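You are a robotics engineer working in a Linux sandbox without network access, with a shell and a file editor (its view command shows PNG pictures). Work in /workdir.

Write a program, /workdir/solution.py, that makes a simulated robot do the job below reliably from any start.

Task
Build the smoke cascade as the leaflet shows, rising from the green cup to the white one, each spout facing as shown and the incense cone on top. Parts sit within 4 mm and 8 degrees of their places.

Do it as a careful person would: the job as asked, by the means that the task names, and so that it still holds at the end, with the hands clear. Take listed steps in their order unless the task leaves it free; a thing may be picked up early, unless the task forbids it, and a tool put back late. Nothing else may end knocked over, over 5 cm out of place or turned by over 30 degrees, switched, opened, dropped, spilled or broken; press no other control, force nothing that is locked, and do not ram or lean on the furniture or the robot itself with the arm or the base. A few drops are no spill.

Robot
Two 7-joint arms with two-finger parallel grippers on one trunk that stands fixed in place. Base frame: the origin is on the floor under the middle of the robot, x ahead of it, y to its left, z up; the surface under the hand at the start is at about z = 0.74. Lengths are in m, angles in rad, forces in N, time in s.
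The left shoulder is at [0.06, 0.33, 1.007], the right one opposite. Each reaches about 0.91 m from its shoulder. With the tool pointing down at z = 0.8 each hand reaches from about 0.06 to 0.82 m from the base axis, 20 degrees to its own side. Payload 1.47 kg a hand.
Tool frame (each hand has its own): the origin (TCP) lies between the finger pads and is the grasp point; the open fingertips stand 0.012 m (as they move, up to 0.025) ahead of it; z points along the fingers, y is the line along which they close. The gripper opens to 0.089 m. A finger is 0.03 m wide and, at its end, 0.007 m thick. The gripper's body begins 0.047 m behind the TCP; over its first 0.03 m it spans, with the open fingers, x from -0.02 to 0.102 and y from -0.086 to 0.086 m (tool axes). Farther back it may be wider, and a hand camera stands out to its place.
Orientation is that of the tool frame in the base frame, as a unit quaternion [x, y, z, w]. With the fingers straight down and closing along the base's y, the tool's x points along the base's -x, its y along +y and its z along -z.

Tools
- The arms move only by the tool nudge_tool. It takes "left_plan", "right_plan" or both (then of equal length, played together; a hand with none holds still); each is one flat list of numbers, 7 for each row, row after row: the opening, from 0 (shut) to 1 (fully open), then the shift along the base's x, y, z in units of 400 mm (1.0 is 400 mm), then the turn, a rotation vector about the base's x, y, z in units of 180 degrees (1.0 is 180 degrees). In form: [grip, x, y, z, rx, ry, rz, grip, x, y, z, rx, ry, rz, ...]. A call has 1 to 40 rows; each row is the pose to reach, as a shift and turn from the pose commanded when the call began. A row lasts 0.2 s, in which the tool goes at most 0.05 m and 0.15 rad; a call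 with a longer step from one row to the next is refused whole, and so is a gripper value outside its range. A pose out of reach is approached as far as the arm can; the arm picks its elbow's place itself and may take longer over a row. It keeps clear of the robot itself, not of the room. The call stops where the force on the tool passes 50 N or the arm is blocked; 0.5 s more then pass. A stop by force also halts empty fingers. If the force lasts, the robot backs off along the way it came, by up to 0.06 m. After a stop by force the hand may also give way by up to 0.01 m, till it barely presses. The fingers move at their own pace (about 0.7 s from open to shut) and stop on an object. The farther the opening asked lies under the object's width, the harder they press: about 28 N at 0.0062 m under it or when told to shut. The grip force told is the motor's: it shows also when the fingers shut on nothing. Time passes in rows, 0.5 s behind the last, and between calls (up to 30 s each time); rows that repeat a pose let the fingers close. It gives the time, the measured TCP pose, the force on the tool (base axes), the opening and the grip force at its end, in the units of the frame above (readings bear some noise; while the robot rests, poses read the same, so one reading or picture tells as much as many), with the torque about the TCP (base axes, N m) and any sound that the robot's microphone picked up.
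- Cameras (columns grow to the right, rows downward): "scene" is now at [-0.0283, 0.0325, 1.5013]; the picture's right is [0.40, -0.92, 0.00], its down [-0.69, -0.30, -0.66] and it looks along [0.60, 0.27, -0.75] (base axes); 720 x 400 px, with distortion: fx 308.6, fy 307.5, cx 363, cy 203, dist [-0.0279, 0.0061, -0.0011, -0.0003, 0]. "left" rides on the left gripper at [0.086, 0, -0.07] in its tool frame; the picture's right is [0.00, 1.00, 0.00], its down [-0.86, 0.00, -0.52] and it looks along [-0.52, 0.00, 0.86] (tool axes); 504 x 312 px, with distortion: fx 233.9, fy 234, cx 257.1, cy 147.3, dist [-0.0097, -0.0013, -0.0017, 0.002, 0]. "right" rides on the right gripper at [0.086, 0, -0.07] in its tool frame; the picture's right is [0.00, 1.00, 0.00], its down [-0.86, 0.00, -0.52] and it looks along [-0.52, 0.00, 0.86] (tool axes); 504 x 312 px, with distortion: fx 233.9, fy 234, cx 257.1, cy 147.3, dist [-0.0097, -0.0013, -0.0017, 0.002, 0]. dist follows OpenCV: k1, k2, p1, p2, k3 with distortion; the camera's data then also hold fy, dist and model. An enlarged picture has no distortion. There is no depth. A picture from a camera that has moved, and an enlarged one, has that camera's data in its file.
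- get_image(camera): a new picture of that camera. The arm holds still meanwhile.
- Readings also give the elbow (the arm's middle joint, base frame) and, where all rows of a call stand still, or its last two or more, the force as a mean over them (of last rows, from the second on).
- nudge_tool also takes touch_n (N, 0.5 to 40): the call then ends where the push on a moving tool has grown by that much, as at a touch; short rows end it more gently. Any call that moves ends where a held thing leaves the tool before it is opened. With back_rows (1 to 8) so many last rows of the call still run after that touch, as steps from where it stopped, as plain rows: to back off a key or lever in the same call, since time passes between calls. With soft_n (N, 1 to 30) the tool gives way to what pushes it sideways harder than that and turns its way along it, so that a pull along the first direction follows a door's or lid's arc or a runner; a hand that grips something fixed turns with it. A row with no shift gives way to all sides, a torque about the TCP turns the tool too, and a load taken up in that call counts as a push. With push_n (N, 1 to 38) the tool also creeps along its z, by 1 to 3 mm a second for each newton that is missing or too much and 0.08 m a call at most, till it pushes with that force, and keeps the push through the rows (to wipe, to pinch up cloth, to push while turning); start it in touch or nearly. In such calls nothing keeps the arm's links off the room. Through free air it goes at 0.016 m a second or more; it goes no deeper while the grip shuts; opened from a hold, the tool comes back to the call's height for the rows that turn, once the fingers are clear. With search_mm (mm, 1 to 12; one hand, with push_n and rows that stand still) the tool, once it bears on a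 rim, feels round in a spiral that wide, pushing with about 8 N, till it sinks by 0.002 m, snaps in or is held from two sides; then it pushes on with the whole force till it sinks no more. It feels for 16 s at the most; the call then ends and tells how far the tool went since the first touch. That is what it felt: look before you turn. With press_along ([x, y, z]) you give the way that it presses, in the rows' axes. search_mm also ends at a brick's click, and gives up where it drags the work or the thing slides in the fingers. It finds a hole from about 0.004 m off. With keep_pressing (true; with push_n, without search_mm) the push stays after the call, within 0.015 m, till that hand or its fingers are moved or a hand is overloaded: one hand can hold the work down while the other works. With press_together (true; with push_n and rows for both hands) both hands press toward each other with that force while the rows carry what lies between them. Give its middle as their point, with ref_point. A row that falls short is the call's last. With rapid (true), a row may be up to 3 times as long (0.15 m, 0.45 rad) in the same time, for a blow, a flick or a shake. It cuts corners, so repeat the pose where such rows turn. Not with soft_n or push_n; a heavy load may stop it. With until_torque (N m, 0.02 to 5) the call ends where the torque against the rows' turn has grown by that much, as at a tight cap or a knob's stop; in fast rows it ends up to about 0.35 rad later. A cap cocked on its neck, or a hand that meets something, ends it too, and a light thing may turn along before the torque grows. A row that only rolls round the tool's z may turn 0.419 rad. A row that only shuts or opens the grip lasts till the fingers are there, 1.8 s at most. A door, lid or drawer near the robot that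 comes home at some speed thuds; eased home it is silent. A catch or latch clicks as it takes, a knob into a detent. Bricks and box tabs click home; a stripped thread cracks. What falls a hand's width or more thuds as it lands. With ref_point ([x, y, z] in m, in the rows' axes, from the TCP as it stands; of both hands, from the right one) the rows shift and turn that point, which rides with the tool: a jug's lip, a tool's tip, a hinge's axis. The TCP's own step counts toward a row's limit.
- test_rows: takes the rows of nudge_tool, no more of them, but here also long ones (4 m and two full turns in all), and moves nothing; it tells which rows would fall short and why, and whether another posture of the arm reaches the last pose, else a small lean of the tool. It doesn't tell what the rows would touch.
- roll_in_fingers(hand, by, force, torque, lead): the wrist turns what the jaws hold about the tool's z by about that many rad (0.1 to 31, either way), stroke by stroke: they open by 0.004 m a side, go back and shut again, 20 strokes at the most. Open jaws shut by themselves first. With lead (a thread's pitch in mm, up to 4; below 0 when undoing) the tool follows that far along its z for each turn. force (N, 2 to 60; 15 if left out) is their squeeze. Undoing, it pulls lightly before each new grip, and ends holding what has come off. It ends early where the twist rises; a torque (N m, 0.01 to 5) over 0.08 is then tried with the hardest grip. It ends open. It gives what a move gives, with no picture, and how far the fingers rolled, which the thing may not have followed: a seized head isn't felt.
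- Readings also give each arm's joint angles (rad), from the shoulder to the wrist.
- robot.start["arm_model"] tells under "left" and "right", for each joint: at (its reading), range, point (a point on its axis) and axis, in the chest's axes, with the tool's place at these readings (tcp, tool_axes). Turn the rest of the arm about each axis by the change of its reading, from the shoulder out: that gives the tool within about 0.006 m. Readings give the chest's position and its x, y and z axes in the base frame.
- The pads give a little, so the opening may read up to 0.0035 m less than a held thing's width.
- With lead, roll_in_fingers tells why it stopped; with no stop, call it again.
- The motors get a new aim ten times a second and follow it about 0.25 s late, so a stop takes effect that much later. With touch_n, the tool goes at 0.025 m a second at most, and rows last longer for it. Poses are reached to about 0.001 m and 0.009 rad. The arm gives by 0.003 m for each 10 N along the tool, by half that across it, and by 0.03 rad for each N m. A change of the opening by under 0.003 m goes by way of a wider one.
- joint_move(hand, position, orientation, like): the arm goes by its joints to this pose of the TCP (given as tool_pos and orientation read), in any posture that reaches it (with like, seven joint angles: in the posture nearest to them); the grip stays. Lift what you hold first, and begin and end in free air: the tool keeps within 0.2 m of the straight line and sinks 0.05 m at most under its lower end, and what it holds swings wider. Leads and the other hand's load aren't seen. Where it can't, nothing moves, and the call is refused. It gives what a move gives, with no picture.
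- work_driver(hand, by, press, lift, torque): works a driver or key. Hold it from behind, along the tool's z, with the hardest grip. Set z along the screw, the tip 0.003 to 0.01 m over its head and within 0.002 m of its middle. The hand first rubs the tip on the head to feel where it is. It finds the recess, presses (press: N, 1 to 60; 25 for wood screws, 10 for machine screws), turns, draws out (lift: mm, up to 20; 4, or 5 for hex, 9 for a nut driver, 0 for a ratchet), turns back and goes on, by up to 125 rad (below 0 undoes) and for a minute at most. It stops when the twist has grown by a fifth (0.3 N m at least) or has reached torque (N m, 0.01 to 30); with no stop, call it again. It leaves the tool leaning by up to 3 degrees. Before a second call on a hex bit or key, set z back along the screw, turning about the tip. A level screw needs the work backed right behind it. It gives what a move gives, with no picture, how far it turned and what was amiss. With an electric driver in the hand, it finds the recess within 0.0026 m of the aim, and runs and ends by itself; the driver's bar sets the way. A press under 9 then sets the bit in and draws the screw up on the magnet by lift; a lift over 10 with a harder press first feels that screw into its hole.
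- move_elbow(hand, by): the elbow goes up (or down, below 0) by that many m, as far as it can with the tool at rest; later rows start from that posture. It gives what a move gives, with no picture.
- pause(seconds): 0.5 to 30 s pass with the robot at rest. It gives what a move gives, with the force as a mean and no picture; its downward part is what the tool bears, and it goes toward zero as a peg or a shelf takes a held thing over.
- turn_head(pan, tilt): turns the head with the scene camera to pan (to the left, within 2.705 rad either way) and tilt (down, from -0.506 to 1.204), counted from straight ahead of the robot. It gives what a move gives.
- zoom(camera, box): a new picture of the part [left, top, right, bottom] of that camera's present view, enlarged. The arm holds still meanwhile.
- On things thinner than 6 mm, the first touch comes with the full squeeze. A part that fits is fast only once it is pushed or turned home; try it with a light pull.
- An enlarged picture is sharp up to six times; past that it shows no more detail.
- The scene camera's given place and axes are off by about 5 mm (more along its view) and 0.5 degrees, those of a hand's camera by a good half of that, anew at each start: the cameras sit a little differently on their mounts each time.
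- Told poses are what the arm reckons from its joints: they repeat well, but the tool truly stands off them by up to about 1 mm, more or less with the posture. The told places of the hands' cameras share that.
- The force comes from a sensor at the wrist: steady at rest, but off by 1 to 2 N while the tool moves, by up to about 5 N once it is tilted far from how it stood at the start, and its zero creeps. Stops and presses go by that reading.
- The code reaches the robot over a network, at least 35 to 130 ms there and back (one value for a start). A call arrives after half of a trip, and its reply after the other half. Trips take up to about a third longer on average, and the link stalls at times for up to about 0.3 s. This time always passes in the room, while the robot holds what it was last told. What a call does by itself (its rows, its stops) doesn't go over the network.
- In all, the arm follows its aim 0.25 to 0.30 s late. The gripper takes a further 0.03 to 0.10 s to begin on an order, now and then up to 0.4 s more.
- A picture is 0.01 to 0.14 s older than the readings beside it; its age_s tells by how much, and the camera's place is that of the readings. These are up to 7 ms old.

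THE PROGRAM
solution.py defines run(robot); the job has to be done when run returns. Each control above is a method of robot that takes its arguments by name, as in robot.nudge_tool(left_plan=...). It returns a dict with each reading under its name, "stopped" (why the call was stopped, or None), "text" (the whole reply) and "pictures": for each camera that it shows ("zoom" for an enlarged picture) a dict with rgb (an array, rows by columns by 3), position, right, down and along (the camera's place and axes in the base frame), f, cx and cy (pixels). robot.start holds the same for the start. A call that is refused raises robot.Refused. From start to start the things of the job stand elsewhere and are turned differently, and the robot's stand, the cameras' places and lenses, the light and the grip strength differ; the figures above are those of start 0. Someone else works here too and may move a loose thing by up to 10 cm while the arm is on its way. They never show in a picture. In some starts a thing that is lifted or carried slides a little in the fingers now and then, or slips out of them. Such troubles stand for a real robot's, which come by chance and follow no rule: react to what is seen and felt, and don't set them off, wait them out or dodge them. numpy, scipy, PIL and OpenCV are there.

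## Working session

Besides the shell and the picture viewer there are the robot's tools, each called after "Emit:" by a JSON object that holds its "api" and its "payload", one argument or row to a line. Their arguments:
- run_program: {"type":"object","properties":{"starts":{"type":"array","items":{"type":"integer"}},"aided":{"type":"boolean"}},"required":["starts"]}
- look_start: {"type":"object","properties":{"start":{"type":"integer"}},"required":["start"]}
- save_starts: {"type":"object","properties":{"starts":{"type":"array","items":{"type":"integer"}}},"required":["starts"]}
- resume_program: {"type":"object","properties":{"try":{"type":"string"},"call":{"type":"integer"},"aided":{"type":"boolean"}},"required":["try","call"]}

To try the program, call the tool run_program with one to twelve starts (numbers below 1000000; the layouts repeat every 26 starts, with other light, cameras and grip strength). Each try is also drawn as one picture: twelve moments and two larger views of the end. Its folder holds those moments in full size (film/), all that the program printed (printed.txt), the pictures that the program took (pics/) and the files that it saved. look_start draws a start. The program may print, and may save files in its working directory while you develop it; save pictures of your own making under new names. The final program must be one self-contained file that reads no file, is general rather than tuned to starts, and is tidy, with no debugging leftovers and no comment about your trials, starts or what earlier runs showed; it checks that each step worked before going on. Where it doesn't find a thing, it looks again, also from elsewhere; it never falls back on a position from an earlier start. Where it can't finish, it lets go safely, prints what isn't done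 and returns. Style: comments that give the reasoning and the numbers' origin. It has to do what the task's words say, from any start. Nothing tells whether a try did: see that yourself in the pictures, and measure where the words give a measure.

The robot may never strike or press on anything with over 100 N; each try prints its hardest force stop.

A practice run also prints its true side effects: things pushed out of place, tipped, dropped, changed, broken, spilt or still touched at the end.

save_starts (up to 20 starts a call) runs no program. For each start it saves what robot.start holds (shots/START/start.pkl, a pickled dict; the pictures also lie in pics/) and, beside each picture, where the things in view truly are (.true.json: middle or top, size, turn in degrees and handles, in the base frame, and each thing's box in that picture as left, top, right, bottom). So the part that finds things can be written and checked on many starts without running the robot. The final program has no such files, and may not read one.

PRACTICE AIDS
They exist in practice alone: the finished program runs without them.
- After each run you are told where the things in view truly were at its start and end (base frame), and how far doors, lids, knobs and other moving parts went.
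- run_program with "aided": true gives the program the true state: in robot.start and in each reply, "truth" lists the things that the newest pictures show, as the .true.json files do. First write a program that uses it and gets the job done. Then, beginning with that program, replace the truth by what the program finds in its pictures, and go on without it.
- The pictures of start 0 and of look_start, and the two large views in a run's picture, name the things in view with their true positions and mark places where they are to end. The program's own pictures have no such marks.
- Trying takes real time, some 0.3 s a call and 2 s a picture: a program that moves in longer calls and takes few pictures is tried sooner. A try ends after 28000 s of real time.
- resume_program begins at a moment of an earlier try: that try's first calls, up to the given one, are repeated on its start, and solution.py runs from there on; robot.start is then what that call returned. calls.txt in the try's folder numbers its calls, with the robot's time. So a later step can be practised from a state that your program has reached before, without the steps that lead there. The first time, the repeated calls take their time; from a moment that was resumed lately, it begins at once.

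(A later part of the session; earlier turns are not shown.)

```bash
cd /workdir/dev; wc -l src/*.py; cat mk.sh; cat src/a_geo.py src/b_models.py
```

```text
  180 src/a_geo.py
   97 src/b_models.py
  177 src/c_vision.py
  170 src/d_arm.py
  254 src/e_bench.py
  422 src/f_job.py
 1300 total
#!/bin/bash
cd /workdir/dev
if [ "$1" = final ]; then cat src/[a-y]_*.py > ../solution.py; else cat src/[a-y]_*.py z_dev.py > ../solution.py; fi
python3 -m py_compile ../solution.py && wc -l ../solution.py
import itertools
import re

import cv2
import numpy as np
from scipy.spatial.transform import Rotation

MM = 0.001
DEG = np.pi / 180
UP = np.array([0.0, 0.0, 1.0])


# ---------------------------------------------------------------- poses (4 x 4)

def pose(shift=(0, 0, 0), turn=(0, 0, 0)):
    """A pose from a position and a rotation vector."""
    T = np.eye(4)
    T[:3, :3] = cv2.Rodrigues(np.array(turn, float))[0]
    T[:3, 3] = shift
    return T


def upright(x, y, z, yaw=0.0):
    return pose((x, y, z), (0, 0, yaw))


def inv(T):
    I = np.eye(4)
    I[:3, :3] = T[:3, :3].T
    I[:3, 3] = -T[:3, :3].T @ T[:3, 3]
    return I


def apply(T, points):
    return np.asarray(points) @ T[:3, :3].T + T[:3, 3]


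def shifted(T, by):
    T = T.copy()
    T[:3, 3] += by
    return T


def turned(T, turn, about):
    """T turned by a rotation vector about a point, both in the base frame."""
    return pose(about, turn) @ pose(-np.asarray(about)) @ T


def turn_between(A, B):
    """The rotation vector, in base axes, that takes A's orientation to B's."""
    return Rotation.from_matrix(B[:3, :3] @ A[:3, :3].T).as_rotvec()


def swing(a, b):
    """The shortest rotation vector that takes direction a to direction b."""
    axis = np.cross(a, b)
    return unit(axis) * np.arctan2(norm(axis), np.dot(a, b))


def yaw_of(T):
    return np.arctan2(T[1, 0] - T[0, 1], T[0, 0] + T[1, 1])


def lean_of(T):
    return np.arccos(np.clip(T[2, 2], -1, 1))


def wrap(angle, period=2 * np.pi):
    return (angle + period / 2) % period - period / 2


def norm(v):
    return np.linalg.norm(v, axis=-1)


def unit(v):
    return v / np.maximum(norm(v), 1e-12)[..., None]


def grid(*axes):
    return np.stack(np.meshgrid(*axes, indexing="ij"), -1).reshape(-1, len(axes))


# ---------------------------------------------------------------- meshes

class Mesh:
    """Skins stretched over stacks of rings (given in mm), and lines drawn on them."""

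    def __init__(self, stacks, lines=(), sharp=60):
        vertices, faces, count = [], [], 0
        for stack in stacks:
            stack = np.array(stack, float)
            index = count + np.arange(stack[..., 0].size).reshape(stack.shape[:2])
            a, b = index[:-1], np.roll(index, -1, 1)[:-1]
            d, c = index[1:], np.roll(index, -1, 1)[1:]
            faces += [np.stack(t, -1).reshape(-1, 3) for t in ((a, b, c), (a, c, d))]
            vertices.append(stack.reshape(-1, 3))
            count += index.size
        lines = np.array(lines, float).reshape(-1, 3)
        self.V = np.vstack(vertices + [lines]) * MM
        self.F = np.vstack(faces)
        self.lines = count + np.arange(len(lines)).reshape(-1, 2)
        corners = self.V[self.F]
        cross = np.cross(corners[:, 1] - corners[:, 0], corners[:, 2] - corners[:, 0])
        self.area = norm(cross) / 2
        self.normal = cross / np.maximum(2 * self.area, 1e-30)[:, None]
        self.centre = corners.mean(1)
        # After sorting, the two faces that share an edge follow each other.
        ends = np.sort(self.F[:, [0, 1, 1, 2, 2, 0]].reshape(-1, 2), 1)
        order = np.lexsort(ends.T)
        pair = np.flatnonzero((ends[order[1:]] == ends[order[:-1]]).all(1))
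        self.edges = ends[order[pair]]
        self.sides = np.stack([order[pair] // 3, order[pair + 1] // 3], 1)
        self.crease = self.normal[self.sides].prod(1).sum(1) < np.cos(sharp * DEG)

    def hides(self, eye, points):
        """Which of the points this mesh covers as seen from eye (all in its own frame)."""
        front = ((eye - self.centre) * self.normal).sum(1) > 0
        a, b, c = (self.V[self.F[front, k]] - eye for k in range(3))
        rays = points - eye
        hit = np.ones((len(rays), len(a)), bool)
        for p, q in ((a, b), (b, c), (c, a)):
            hit &= rays @ np.cross(p, q).T <= 0
        ray, face = np.nonzero(hit)
        normal = self.normal[front][face]
        share = (normal * a[face]).sum(1) / ((normal * rays[ray]).sum(1) - 1e-15)
        hidden = np.zeros(len(rays), bool)
        hidden[ray[(share > 0) & ((1 - share) * norm(rays[ray]) > 0.4 * MM)]] = True
        return hidden

    def cloud(self, spacing):
        """Points about spacing apart on the skin, the downward faces left out."""
        faces = self.V[self.F[self.normal[:, 2] > -0.5]]
        cuts = np.ceil(norm(faces - np.roll(faces, 1, 1)).max(1) / spacing).astype(int)
        points = []
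        for n in np.unique(cuts):
            shares = np.array([(i, j, n - i - j) for i in range(n + 1) for j in range(n + 1 - i)])
            points.append((shares / n @ faces[cuts == n]).reshape(-1, 3))
        points = np.vstack(points)
        return points[np.unique(np.round(points / spacing), axis=0, return_index=True)[1]]


def circle(radius, z, n=32, x=0.0, y=0.0, lobes=0.0):
    """A ring; lobes is the depth of the eight scallops of a cup's rim, as a share of radius."""
    a = np.arange(n) * 2 * np.pi / n
    r = max(radius, 0.01) * (1 - lobes * (1 - np.cos(8 * a)) / 2)
    return np.stack([x + r * np.cos(a), y + r * np.sin(a), np.full(n, float(z))], 1)


def square(half, z, n=32, x=0.0, y=0.0):
    ring = circle(1, 0, n)
    return ring / np.abs(ring).max(1, keepdims=True) * half + [x, y, z]


def oblong(a, b, z, cut=0.01, steps=2):
    """A ring of half sides a and b whose corners are cut, or with more steps rounded."""
    t = (np.arange(4)[:, None] + np.linspace(0, 1, steps)).ravel() * np.pi / 2
    sx, sy = np.repeat([1, -1, -1, 1], steps), np.repeat([1, 1, -1, -1], steps)
    return np.stack([sx * (a - cut) + cut * np.cos(t), sy * (b - cut) + cut * np.sin(t),
                     np.full(len(t), float(z))], 1)


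def capped(rings):
    def shrunk(ring):
        return ring.mean(0) + (ring - ring.mean(0)) * 1e-3
    rings = [np.array(ring, float) for ring in rings]
    return [shrunk(rings[0])] + rings + [shrunk(rings[-1])]


def block(x0, x1, y0, y1, z0, z1):
    return capped([[(x0, y0, z), (x1, y0, z), (x1, y1, z), (x0, y1, z)] for z in (z0, z1)])


def lathe(profile, n=32):
    return [circle(r, z, n) for r, z in profile]


def loop(points):
    return [(p, q) for p, q in zip(points, np.roll(points, -1, 0))]



# ---------------------------------------------------------------- the kit
# Sizes in mm, measured by fitting these shapes to enlarged pictures of the kit.

TABLE = 0.74                    # height of the work surface, from the robot's description
STEM_FOOT = 8.0                 # a stem's foot above the table, in the holder as in the basin
SOCKET_TOP = 28.0               # the mouths of the basin's sockets
CUP_DEPTH = 12.0                # how far a stem enters a cup's foot
CUP_RIM = 32.3
COLLAR_SEAT = 17.0              # where the collar's foot rests in the white cup
COLLAR_TOP, POCKET_FLOOR = 27.3, 21.3
SLOTS = (-69, -23, 23, 69)      # the holes along the holder

# The leaflet's steps, lowest tier first: stem and its length, its socket in the basin's
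# frame, cup and its radius, and the way its spout faces there (each toward the cup below).
TIERS = (("shortest", 50, (44, -18), "green", 29.0, -90 * DEG),
         ("short", 74, (0, -18), "yellow", 27.2, 0.0),
         ("long", 98, (0, 26), "blue", 25.4, -90 * DEG),
         ("longest", 122, (-44, 26), "white", 23.6, 0.0))


def basin_mesh():
    dish = lathe([(0, 0), (80, 0), (84, 8), (87, 18.5), (86.4, 19.9), (85, 20.5), (83.6, 19.9),
                  (83, 18.5), (78, 8), (72, 4), (0, 4)], 48)
    sockets = [[circle(16, 4, 32, x, y), circle(14.15, SOCKET_TOP, 32, x, y),
                square(8, SOCKET_TOP, 32, x, y), square(6.2, SOCKET_TOP - 2, 32, x, y),
                square(6.2, STEM_FOOT, 32, x, y)] for _, _, (x, y), *_ in TIERS]
    return Mesh([dish] + sockets, sharp=40)


def holder_mesh():
    mouths = [line for x in SLOTS for line in loop(oblong(8, 8, 24.01)[::2] + [x, 0, 0])]
    return Mesh([block(-95, 95, -25, 25, 0, 24)], mouths)


def leaflet_mesh():
    """A 420 x 300 board that leans back by 30 degrees, with the frames of its pictures."""
    def on_board(y, up, out=0.0):
        return np.array([up * 0.5 - out * 0.866, y, up * 0.866 + out * 0.5 + 3])
    board = capped([[on_board(y, up, out) for y, up in ((-210, 0), (-210, 300), (210, 300), (210, 0))]
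                    for out in (-4, 0)])
    frames = [(on_board(-200, up, 0.1), on_board(200, up, 0.1)) for up in (95, 182.5, 271)]
    return Mesh([board], frames)


def stem_mesh(length):
    return Mesh([capped([oblong(6, 6, z, 0.8) for z in (0, length)])])


def cup_mesh(R):
    """A scalloped bowl on a foot with a square hole; its open spout points along x."""
    n = 48
    foot = [circle(0, CUP_DEPTH, n), square(6.2, CUP_DEPTH, n), square(6.2, 2, n), square(8, 0, n),
            circle(13.1, 0, n), circle(13.1, 12, n)]
    wall = [(R - 3.5, 19.3, 0.4), (R - 0.3, 24, 0.83), (R, CUP_RIM - 1.1, 1),
            (R - 0.33, CUP_RIM - 0.33, 1), (R - 1.1, CUP_RIM, 1), (R - 1.9, CUP_RIM, 1),
            (R - 2.67, CUP_RIM - 0.33, 1), (R - 3, CUP_RIM - 1.1, 1), (R - 4, 25, 0.6),
            (R - 8, 20, 0), (0, 16, 0)]

    def gutter(x, half, low, high):
        return [(x, half, low), (x, half, high), (x, half - 2.5, high), (x, half - 2.5, low + 1.9),
                (x, 2.5 - half, low + 1.9), (x, 2.5 - half, high), (x, -half, high), (x, -half, low)]
    return Mesh([foot + [circle(r, z, n, lobes=0.07 * share) for r, z, share in wall],
                 capped([gutter(R - 3, 6.5, 21.5, 31.35), gutter(R + 11, 5.05, 21.25, 25.2)])])


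def collar_mesh():
    return Mesh([lathe([(0, 0), (11.2, 0), (11.2, 2.4), (9.85, 4.2), (9.85, 12.2), (12.05, 15.1),
                        (12.05, COLLAR_TOP), (9.4, COLLAR_TOP), (8.25, COLLAR_TOP - 1.3),
                        (8.25, POCKET_FLOOR), (2.95, POCKET_FLOOR), (2.95, 1)])], sharp=45)


def cone_mesh():
    return Mesh([lathe([(0, 0), (7.53, 0), (7.53, 17.2), (5.5, 27.5), (1.2, 36.6), (0, 36.6)])])


def fingertip(width):
    """How far ahead of the TCP the fingers end: they swing on links 55 mm long."""
    return np.sqrt(0.055 ** 2 - (width / 2 - 0.009) ** 2) - 0.0315


def finger_mesh(width, linkage=False):
    """Both fingers in the tool frame: pad, plate, the bar that backs it and, where it only
    matters what they hide, a block for the linkage."""
    y, tip = width / 2 / MM, fingertip(width) / MM

    def plate(half, z0, z1, y0, y1, corner):
        ring = oblong(half, (z1 - z0) / 2, 0, corner, 5)
        return capped([np.stack([ring[:, 0], np.full(len(ring), side), (z0 + z1) / 2 - ring[:, 1]], 1)
                       for side in (y0, y1)])
    finger = [plate(15.3, tip - 38, tip - 1, y + 0.08, y + 2, 5),
              plate(15.35, tip - 40, tip, y + 2, y + 6.9, 3.5),
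              plate(7.4, tip - 50, tip - 8.2, y + 6.9, y + 13.8, 5.5)]
    if linkage:
        finger.append(block(-15, 15, y + 3, y + 45, -80, tip - 34))
    return Mesh(finger + [np.array(stack) * [-1, -1, 1] for stack in finger])
```

```bash
cd /workdir/dev; cat src/c_vision.py src/d_arm.py
```

```text
# ---------------------------------------------------------------- pictures

def camera_pose(picture):
    T = pose(picture["position"])
    u, _, vt = np.linalg.svd(np.stack([picture[k] for k in ("right", "down", "along")], 1))
    T[:3, :3] = u @ vt
    return T


def box_round(camera, T, points):
    """The zoom box, of the picture's own shape, that shows the points from camera pose T."""
    size = np.array(camera["rgb"].shape[1::-1])
    q = apply(inv(T), points)
    uv = q[:, :2] / np.maximum(q[:, 2:], 0.01) * camera["f"] + [camera["cx"], camera["cy"]]
    low, high = np.clip(uv.min(0), 0, size), np.clip(uv.max(0), 0, size)
    half = size / 2 * np.clip(((high - low) / size).max(), 1 / 6, 1)
    middle = np.clip((low + high) / 2, half, size - half)
    return np.r_[middle - half, middle + half]


def sample(image, uv):
    """An image's values at pixel positions of any shape; zero outside."""
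    flat = uv.astype(np.float32, copy=False).reshape(-1, uv.shape[-2], 2)
    parts = [cv2.remap(image, flat[i:i + 30000], None, cv2.INTER_LINEAR)
             for i in range(0, len(flat), 30000)]
    return np.concatenate(parts).reshape(uv.shape[:-1] + image.shape[2:])


class View:
    """An enlarged, hence undistorted, picture and the camera's pose for it."""

    def __init__(self, picture, T):
        self.T, self.eye = T, T[:3, 3]
        self.f, self.centre = picture["f"], np.array([picture["cx"], picture["cy"]])
        self.rgb = picture["rgb"].astype(np.float32)
        self.size = np.array(self.rgb.shape[1::-1])
        self.hand = []          # (mesh, pose) of the fingers and of what they hold
        self.fields = {}

    def project(self, points):
        q = (points - self.eye) @ self.T[:3, :3]
        return q[..., :2] / np.maximum(q[..., 2:], 0.01) * self.f + self.centre

    def shows(self, points):
        uv = self.project(points)
        return ((uv > 3) & (uv < self.size - 4)).all(-1)

    def scale(self, point):
        """Pixels to the metre at that point."""
        return self.f / max((point - self.eye) @ self.T[:3, 2], 0.05)

    def field(self, blur):
        """The direction of the colour edges at that blur (px), as cos and sin of twice the
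        angle: near length 1 on an edge, whether faint or strong, near 0 on a plain surface."""
        blur = 1.3 ** round(np.log(max(blur, 0.8)) / np.log(1.3))
        if blur not in self.fields:
            image = cv2.GaussianBlur(self.rgb, (0, 0), blur)
            # So scaled, a slope reads as the step in grey levels across the edge.
            gx, gy = (cv2.Sobel(image, cv2.CV_32F, *d) * np.float32(0.3 * np.hypot(blur, 1))
                      for d in ((1, 0), (0, 1)))
            xx, yy, xy = (gx * gx).mean(2), (gy * gy).mean(2), (gx * gy).mean(2)
            faint = 2.5 + 0.025 * image.mean(2)
            self.fields[blur] = np.dstack([xx - yy, 2 * xy]) / (xx + yy + faint ** 2)[..., None]
        return self.fields[blur]


def outline(view, mesh, T, others=(), count=200):
    """Evenly spread points on the visible edges of a mesh at pose T, and the edges' normals
    in the picture. others are (mesh, pose) of things that may stand in the way."""
    eye = apply(inv(T), view.eye)
    front = (((eye - mesh.centre) * mesh.normal).sum(1) > 0)[mesh.sides]
    drawn = (front[:, 0] != front[:, 1]) | (mesh.crease & front.any(1))
    ends = mesh.V[np.vstack([mesh.edges[drawn], mesh.lines])]
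    along = np.diff(view.project(apply(T, ends)), axis=1)[:, 0]
    length = np.minimum(norm(along), 2000)
    total = np.cumsum(length)
    marks = (np.arange(count) + 0.5) / count * total[-1]
    k = np.searchsorted(total, marks)
    share = ((total[k] - marks) / length[k])[:, None]
    own = ends[k, 0] * share + ends[k, 1] * (1 - share)
    points = apply(T, own)
    seen = ~mesh.hides(eye, own)
    for other, place in others:
        back = inv(place)
        seen[seen] = ~other.hides(apply(back, view.eye), apply(back, points[seen]))
    return points[seen], unit(along[k[seen]])[:, ::-1] * [1, -1]


def agreement(view, points, normals, shifts, blur):
    """How well the picture's edges run along an outline (1 at best), for each shift of it."""
    q = ((points - view.eye) @ view.T[:3, :3]).astype(np.float32)
    d = (shifts @ view.T[:3, :3]).astype(np.float32)
    depth = np.float32(view.f) / (q[:, 2] + d[:, 2:])
    uv = np.dstack([(q[:, k] + d[:, k:k + 1]) * depth + np.float32(view.centre[k]) for k in (0, 1)])
    twice = np.stack([normals[:, 0] ** 2 - normals[:, 1] ** 2, 2 * normals.prod(1)], 1)
    return sample(view.field(blur), uv).reshape(len(d), -1) @ twice.astype(np.float32).ravel() / len(q)


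def search(view, mesh, poses, shifts, step, others=(), count=150):
    """The agreement for every pose (rows) and shift (columns), these about step apart."""
    scores = np.zeros((len(poses), len(shifts)))
    for row, T in zip(scores, poses):
        points, normals = outline(view, mesh, T, others, count)
        if len(points) > count / 15:
            row[:] = agreement(view, points, normals, shifts, 0.4 * step * view.scale(points.mean(0)))
    return scores


def best_of(view, mesh, poses, shifts, step, others=()):
    scores = search(view, mesh, poses, shifts, step, others)
    i, j = np.unravel_index(scores.argmax(), scores.shape)
    return shifted(poses[i], shifts[j])


def nearest_edges(view, uv, normals, window):
    """The offsets (px) along the normals to the nearest clear colour edges, and their weights."""
    if "soft" not in view.fields:
        view.fields["soft"] = cv2.GaussianBlur(view.rgb, (0, 0), 0.7)
    s = np.arange(-window - 1, window + 1.01, 0.5)
    line = uv[:, None] + normals[:, None] * s[:, None]
    aside = normals[:, None, ::-1] * [1.5, -1.5]
    profile = sum(cv2.remap(view.fields["soft"], (line + k * aside).astype(np.float32), None,
                            cv2.INTER_CUBIC, borderMode=cv2.BORDER_REPLICATE) for k in (-1, 0, 1)) / 3
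    slope = norm(profile[:, 2:] - profile[:, :-2]) / np.sqrt(3)
    left, middle, right, s = slope[:, :-2], slope[:, 1:-1], slope[:, 2:], s[2:-2]
    merit = ((middle >= right) & (middle > left)) * np.minimum(middle, 10) * np.exp(-0.8 * (s / window) ** 2)
    at = np.arange(len(uv)), merit.argmax(1)
    a, b, c = left[at], middle[at], right[at]
    offset = s[at[1]] + np.clip(0.25 * (a - c) / (a - 2 * b + c - 1e-9), -0.5, 0.5)
    return offset, (merit[at] > 0) * (b > 1.5) * b * b / (b * b + 9)


def fit(shots, T, frame, slack, expected=None):
    """The pose near T that lays the outlines of shots (view, mesh, others) on the edges of
    their pictures. slack says how far it may shift along and turn about the axes of frame,
    as standard deviations from the expected pose (T, unless given)."""
    home = inv(frame) @ (T if expected is None else expected)
    for window in (1.5 * MM, 1.0 * MM, 0.7 * MM, 0.5 * MM, 0.5 * MM):
        rows = []
        for view, mesh, others in shots:
            points, normals = outline(view, mesh, T, others, 400)
            inside = view.shows(points)
            points, normals = points[inside], normals[inside]
            if len(points) < 10:
                continue
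            width = max(2.0, window * view.scale(points.mean(0)))
            uv = view.project(points)
            offset, weight = nearest_edges(view, uv, normals, width)
            lever = points - frame[:3, 3]
            moves = list(frame[:3, :3].T) + [np.cross(axis, lever) for axis in frame[:3, :3].T]
            slopes = [((view.project(points + 1e-6 * m) - uv) * normals).sum(1) * 1e6 for m in moves]
            rows.append(np.column_stack(slopes + [offset, weight, np.full(len(uv), width)]))
        if not rows:
            break
        rows = np.vstack(rows)
        J, (offset, weight, width) = rows[:, :6], rows[:, 6:].T
        gone = inv(frame) @ T @ inv(home)
        gone = np.r_[gone[:3, 3], turn_between(np.eye(4), gone)]
        hold, change = 1 / np.maximum(slack, 1e-6) ** 2, np.zeros(6)
        for round_ in range(8):     # Cauchy weights shed the edges of other things
            w = weight / (1 + (round_ > 0) * ((offset - J @ change) / (0.25 * width)) ** 2)
            change = np.linalg.solve(J.T @ (J * w[:, None]) + np.diag(hold), J.T @ (w * offset) - hold * gone)
        T = frame @ pose(change[:3], change[3:]) @ inv(frame) @ T
    return T


def match(view, mesh, T, others=()):
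    """The agreement at fine detail, and the share of the whole outline that is in sight."""
    whole = len(outline(view, mesh, T, (), 400)[0])
    points, normals = outline(view, mesh, T, others, 400)
    inside = view.shows(points)
    if inside.sum() < 10:
        return 0.0, 0.0
    blur = 0.25 * MM * view.scale(points.mean(0))
    return agreement(view, points[inside], normals[inside], np.zeros((1, 3)), blur)[0], inside.sum() / whole


# ---------------------------------------------------------------- the arms

WIDEST = 0.0888                 # the gripper's full opening
DOWN = pose(turn=(0, np.pi, 0))
MOUNT = pose((0.086, 0, -0.0703), (0, -31.13 * DEG, 0)) @ pose(turn=(0, 0, np.pi / 2))


class Trouble(Exception):
    """A step did not work; the message says what was seen or felt."""


def tool_at(point, yaw, tilt=0.0):
    """A tool pose with the fingers down. They point away from the camera's side by tilt,
    and at yaw 0 the camera rides on the robot's side."""
    return pose(point, (0, 0, yaw)) @ pose(turn=(0, -tilt, 0)) @ DOWN


def hull(narrow, wide):
    """Boxes in the tool frame (low and high corners; y for one side) that hold the gripper
    at all openings from narrow to wide. The sizes are from side views of it."""
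    y0, y1, tip = narrow / 2 / MM, wide / 2 / MM, fingertip(narrow) / MM
    boxes = np.array([(-15.5, 15.5, y0, y1 + 7, tip - 40, tip),         # plate
                      (-8, 8, y0, y1 + 14, tip - 50, tip - 8),          # its backing
                      (-15, 15, y0, y1 + 20, -60, tip - 36),            # the linkage, in steps
                      (-15, 15, y0, y1 + 34, -80, tip - 46),
                      (-10, 10, y0, y1 + 53, -90, tip - 53),
                      (-25, 35, -55, 55, -100, -43),                    # body
                      (-42, 42, -55, 55, -250, -100),                   # body and wrist
                      (-60, -30, -20, 20, -122, -82),                   # plug
                      (70, 115, -16, 16, -102, -62),                    # camera
                      (35, 85, -6, 6, -130, -88)]) * MM                 # its strut
    return boxes[:, 0::2], boxes[:, 1::2]


def gap(T, boxes, cloud):
    """The least distance from boxes at pose T (mirrored in y) to the points of a cloud,
    each less its doubt (fourth column), and the height of the boxes over the table."""
    middle, half = (boxes[1] + boxes[0]) / 2, (boxes[1] - boxes[0]) / 2
    lowest = (middle @ T[2, :3] - 2 * np.maximum(middle[:, 1] * T[2, 1], 0) - half @ np.abs(T[2, :3])).min()
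    near = cloud[cloud[:, 2] + cloud[:, 3] > T[2, 3] + lowest - 0.03]
    x, y, z = apply(inv(T), near[:, :3]).T
    least = min(np.min(np.maximum(np.maximum(abs(x - m[0]) - h[0], abs(abs(y) - m[1]) - h[1]),
                                  abs(z - m[2]) - h[2]) - near[:, 3], initial=0.03)
                for m, h in zip(middle, half))
    return least, T[2, 3] + lowest - TABLE


class Arm:
    def __init__(self, robot, side):
        self.robot, self.side, self.reply = robot, side, robot.start
        self.sign = 1 if side == "left" else -1
        self.shoulder = np.array([0.06, 0.33 * self.sign, 1.007])
        self.rest = tool_at((0.26, 0.52 * self.sign, 1.09), 0.76 * self.sign + np.pi)
        self.mount = MOUNT          # the camera's true place on the tool, once measured
        self.offset = np.zeros(3)   # between the tool's place by the camera and by the readings
        self.aim = self.measured()  # the commanded pose, from which rows are counted
        self.opening = self.width()
        self.load, self.grip = None, None       # the held part and its pose in the tool frame

    def reading(self, name):
        return self.reply[f"{self.side}_{name}"]

    def width(self):
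        return self.reading("width")

    def measured(self):
        return pose(self.reading("tool_pos") + self.offset,
                    Rotation.from_quat(self.reading("orientation")).as_rotvec())

    def posture(self, T):
        """The reach left at pose T, and the last joint's turn there (0 with the camera on
        the far side). From the arm's model: the wrist lies 0.247 m behind the TCP and
        0.076 m off the tool's axis, and at most 0.649 m from the shoulder."""
        z = T[:3, 2]
        span = T[:3, 3] - 0.247 * z - self.shoulder
        out = unit(span - (span @ z) * z)
        reach = norm(span - 0.076 * out)
        return min(0.649 - reach, reach - 0.2), np.arctan2(-out @ T[:3, 1], out @ T[:3, 0])

    def reaches(self, T):
        """The last joint stops at 3.05 rad; the rest of that is for the elbow's own drift."""
        reach, roll = self.posture(T)
        return reach > 0.01 and abs(roll) < 2.7

    def room(self, T, cloud):
        """The gap of the hand and its load to the things at pose T, and to the table."""
        gaps = [gap(T, hull(self.width(), self.width()), cloud)]
        if self.load:
            gaps.append(gap(T @ self.grip, (self.load.corners[:1], self.load.corners[-1:]), cloud))
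        return np.min(gaps, 0)

    def line(self, A, B, step=0.04, turn_step=0.13):
        """Poses on the straight way from A to B, turning the way round that the wrist can."""
        def parts(T):
            lean = swing(-UP, T[:3, 2])
            bearing = np.arctan2(*(T[:3, 3] - self.shoulder)[1::-1])
            roll = self.posture(T)[1]
            if abs(roll) > 2.7:     # near half a turn only the joint's reading tells which way round
                joint = -self.sign * self.reading("joint angles")[6]
                roll = joint + wrap(roll - joint)
            return lean, yaw_of(pose(turn=-lean) @ T @ DOWN), bearing - roll
        (lean0, yaw0, free0), (lean1, yaw1, free1) = parts(A), parts(B)
        turn = free1 - free0 + wrap(yaw1 - yaw0 - free1 + free0)
        way = B[:3, 3] - A[:3, 3]
        n = int(max(norm(way) / step, np.hypot(turn, norm(lean1 - lean0)) / turn_step)) + 1
        return [pose(A[:3, 3] + way * t, lean0 + (lean1 - lean0) * t) @ upright(0, 0, 0, yaw0 + turn * t) @ DOWN
                for t in np.arange(1, n + 1) / n]

    def rows(self, poses):
        grip = np.clip(self.opening / WIDEST, 0, 1)
        return {f"{self.side}_plan": [float(x) for T in poses for x in
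                                      (grip, *(T - self.aim)[:3, 3] / 0.4, *turn_between(self.aim, T) / np.pi)]}

    def move(self, T, step=0.04):
        """Straight to T through free air; the last row is repeated to let the arm settle."""
        poses = self.line(self.aim, T, step) + [T]
        for i in range(0, len(poses), 40):
            self.reply = self.robot.nudge_tool(**self.rows(poses[i:i + 40]))
            self.aim, at = poses[i:i + 40][-1], self.measured()
            if self.reply["stopped"] or norm((at - self.aim)[:3, 3]) > 5 * MM or norm(turn_between(at, self.aim)) > 0.05:
                self.aim = at
                raise Trouble(f"the {self.side} arm: {self.reply['stopped'] or 'it fell short'}")

    def lower(self, depth, force):
        """Down by depth or until something pushes back by force; returns what is left of depth."""
        T = shifted(self.aim, -UP * depth)
        self.reply = self.robot.nudge_tool(**self.rows(self.line(self.aim, T, 3 * MM)[-40:]), touch_n=force)
        at = self.measured()
        self.aim = shifted(T, UP * (at[2, 3] - T[2, 3])) if self.reply["stopped"] else T
        if norm((at - self.aim)[:3, 3]) > 4 * MM:
            self.aim = at
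        return at[2, 3] - T[2, 3]

    def open_to(self, width):
        self.opening = min(width, WIDEST)
        self.reply = self.robot.nudge_tool(**self.rows([self.aim] * 2))

    def zoom(self, box):
        """A picture from the hand. Its camera data are finer than the tool's readings, so
        the tool's pose is taken from them."""
        picture = self.robot.zoom(camera=self.side, box=[float(b) for b in box])["pictures"]["zoom"]
        self.aim = camera_pose(picture) @ inv(MOUNT)
        self.offset = self.aim[:3, 3] - self.reading("tool_pos")
        view = View(picture, self.aim @ self.mount)
        view.hand = [(finger_mesh(self.width(), linkage=True), self.aim)]
        if self.load:
            view.hand.append((self.load.mesh, self.aim @ self.grip))
        return view

    def look(self, points):
        return self.zoom(box_round(self.robot.start["pictures"][self.side], self.aim @ self.mount, points))

    def calibrate(self):
        """Measures how the camera sits on its mount from the fingers at three openings."""
        shots = []
        for width in (0.014, 0.04, 0.066):
            self.open_to(width)
            view = self.look(grid((-0.02, 0.02), (-0.05, 0.05), (-0.005, 0.026)) @ self.aim[:3, :3].T + self.aim[:3, 3])
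            view.T, view.eye = MOUNT, MOUNT[:3, 3]
            shots.append((view, finger_mesh(self.width()), ()))
        shifts = grid(*[np.arange(-13, 14) * MM] * 3)
        scores = sum(search(view, mesh, [np.eye(4)], shifts, MM)[0] for view, mesh, _ in shots)
        # The spread is that which the robot's description gives for the mount, or a little more.
        T = fit(shots, pose(shifts[scores.argmax()]), MOUNT, np.r_[[5 * MM] * 3, [0.3 * DEG] * 3], np.eye(4))
        good = np.mean([match(view, mesh, T)[0] for view, mesh, _ in shots]) > 0.35
        if good:
            self.mount = inv(T) @ MOUNT
        return good
```

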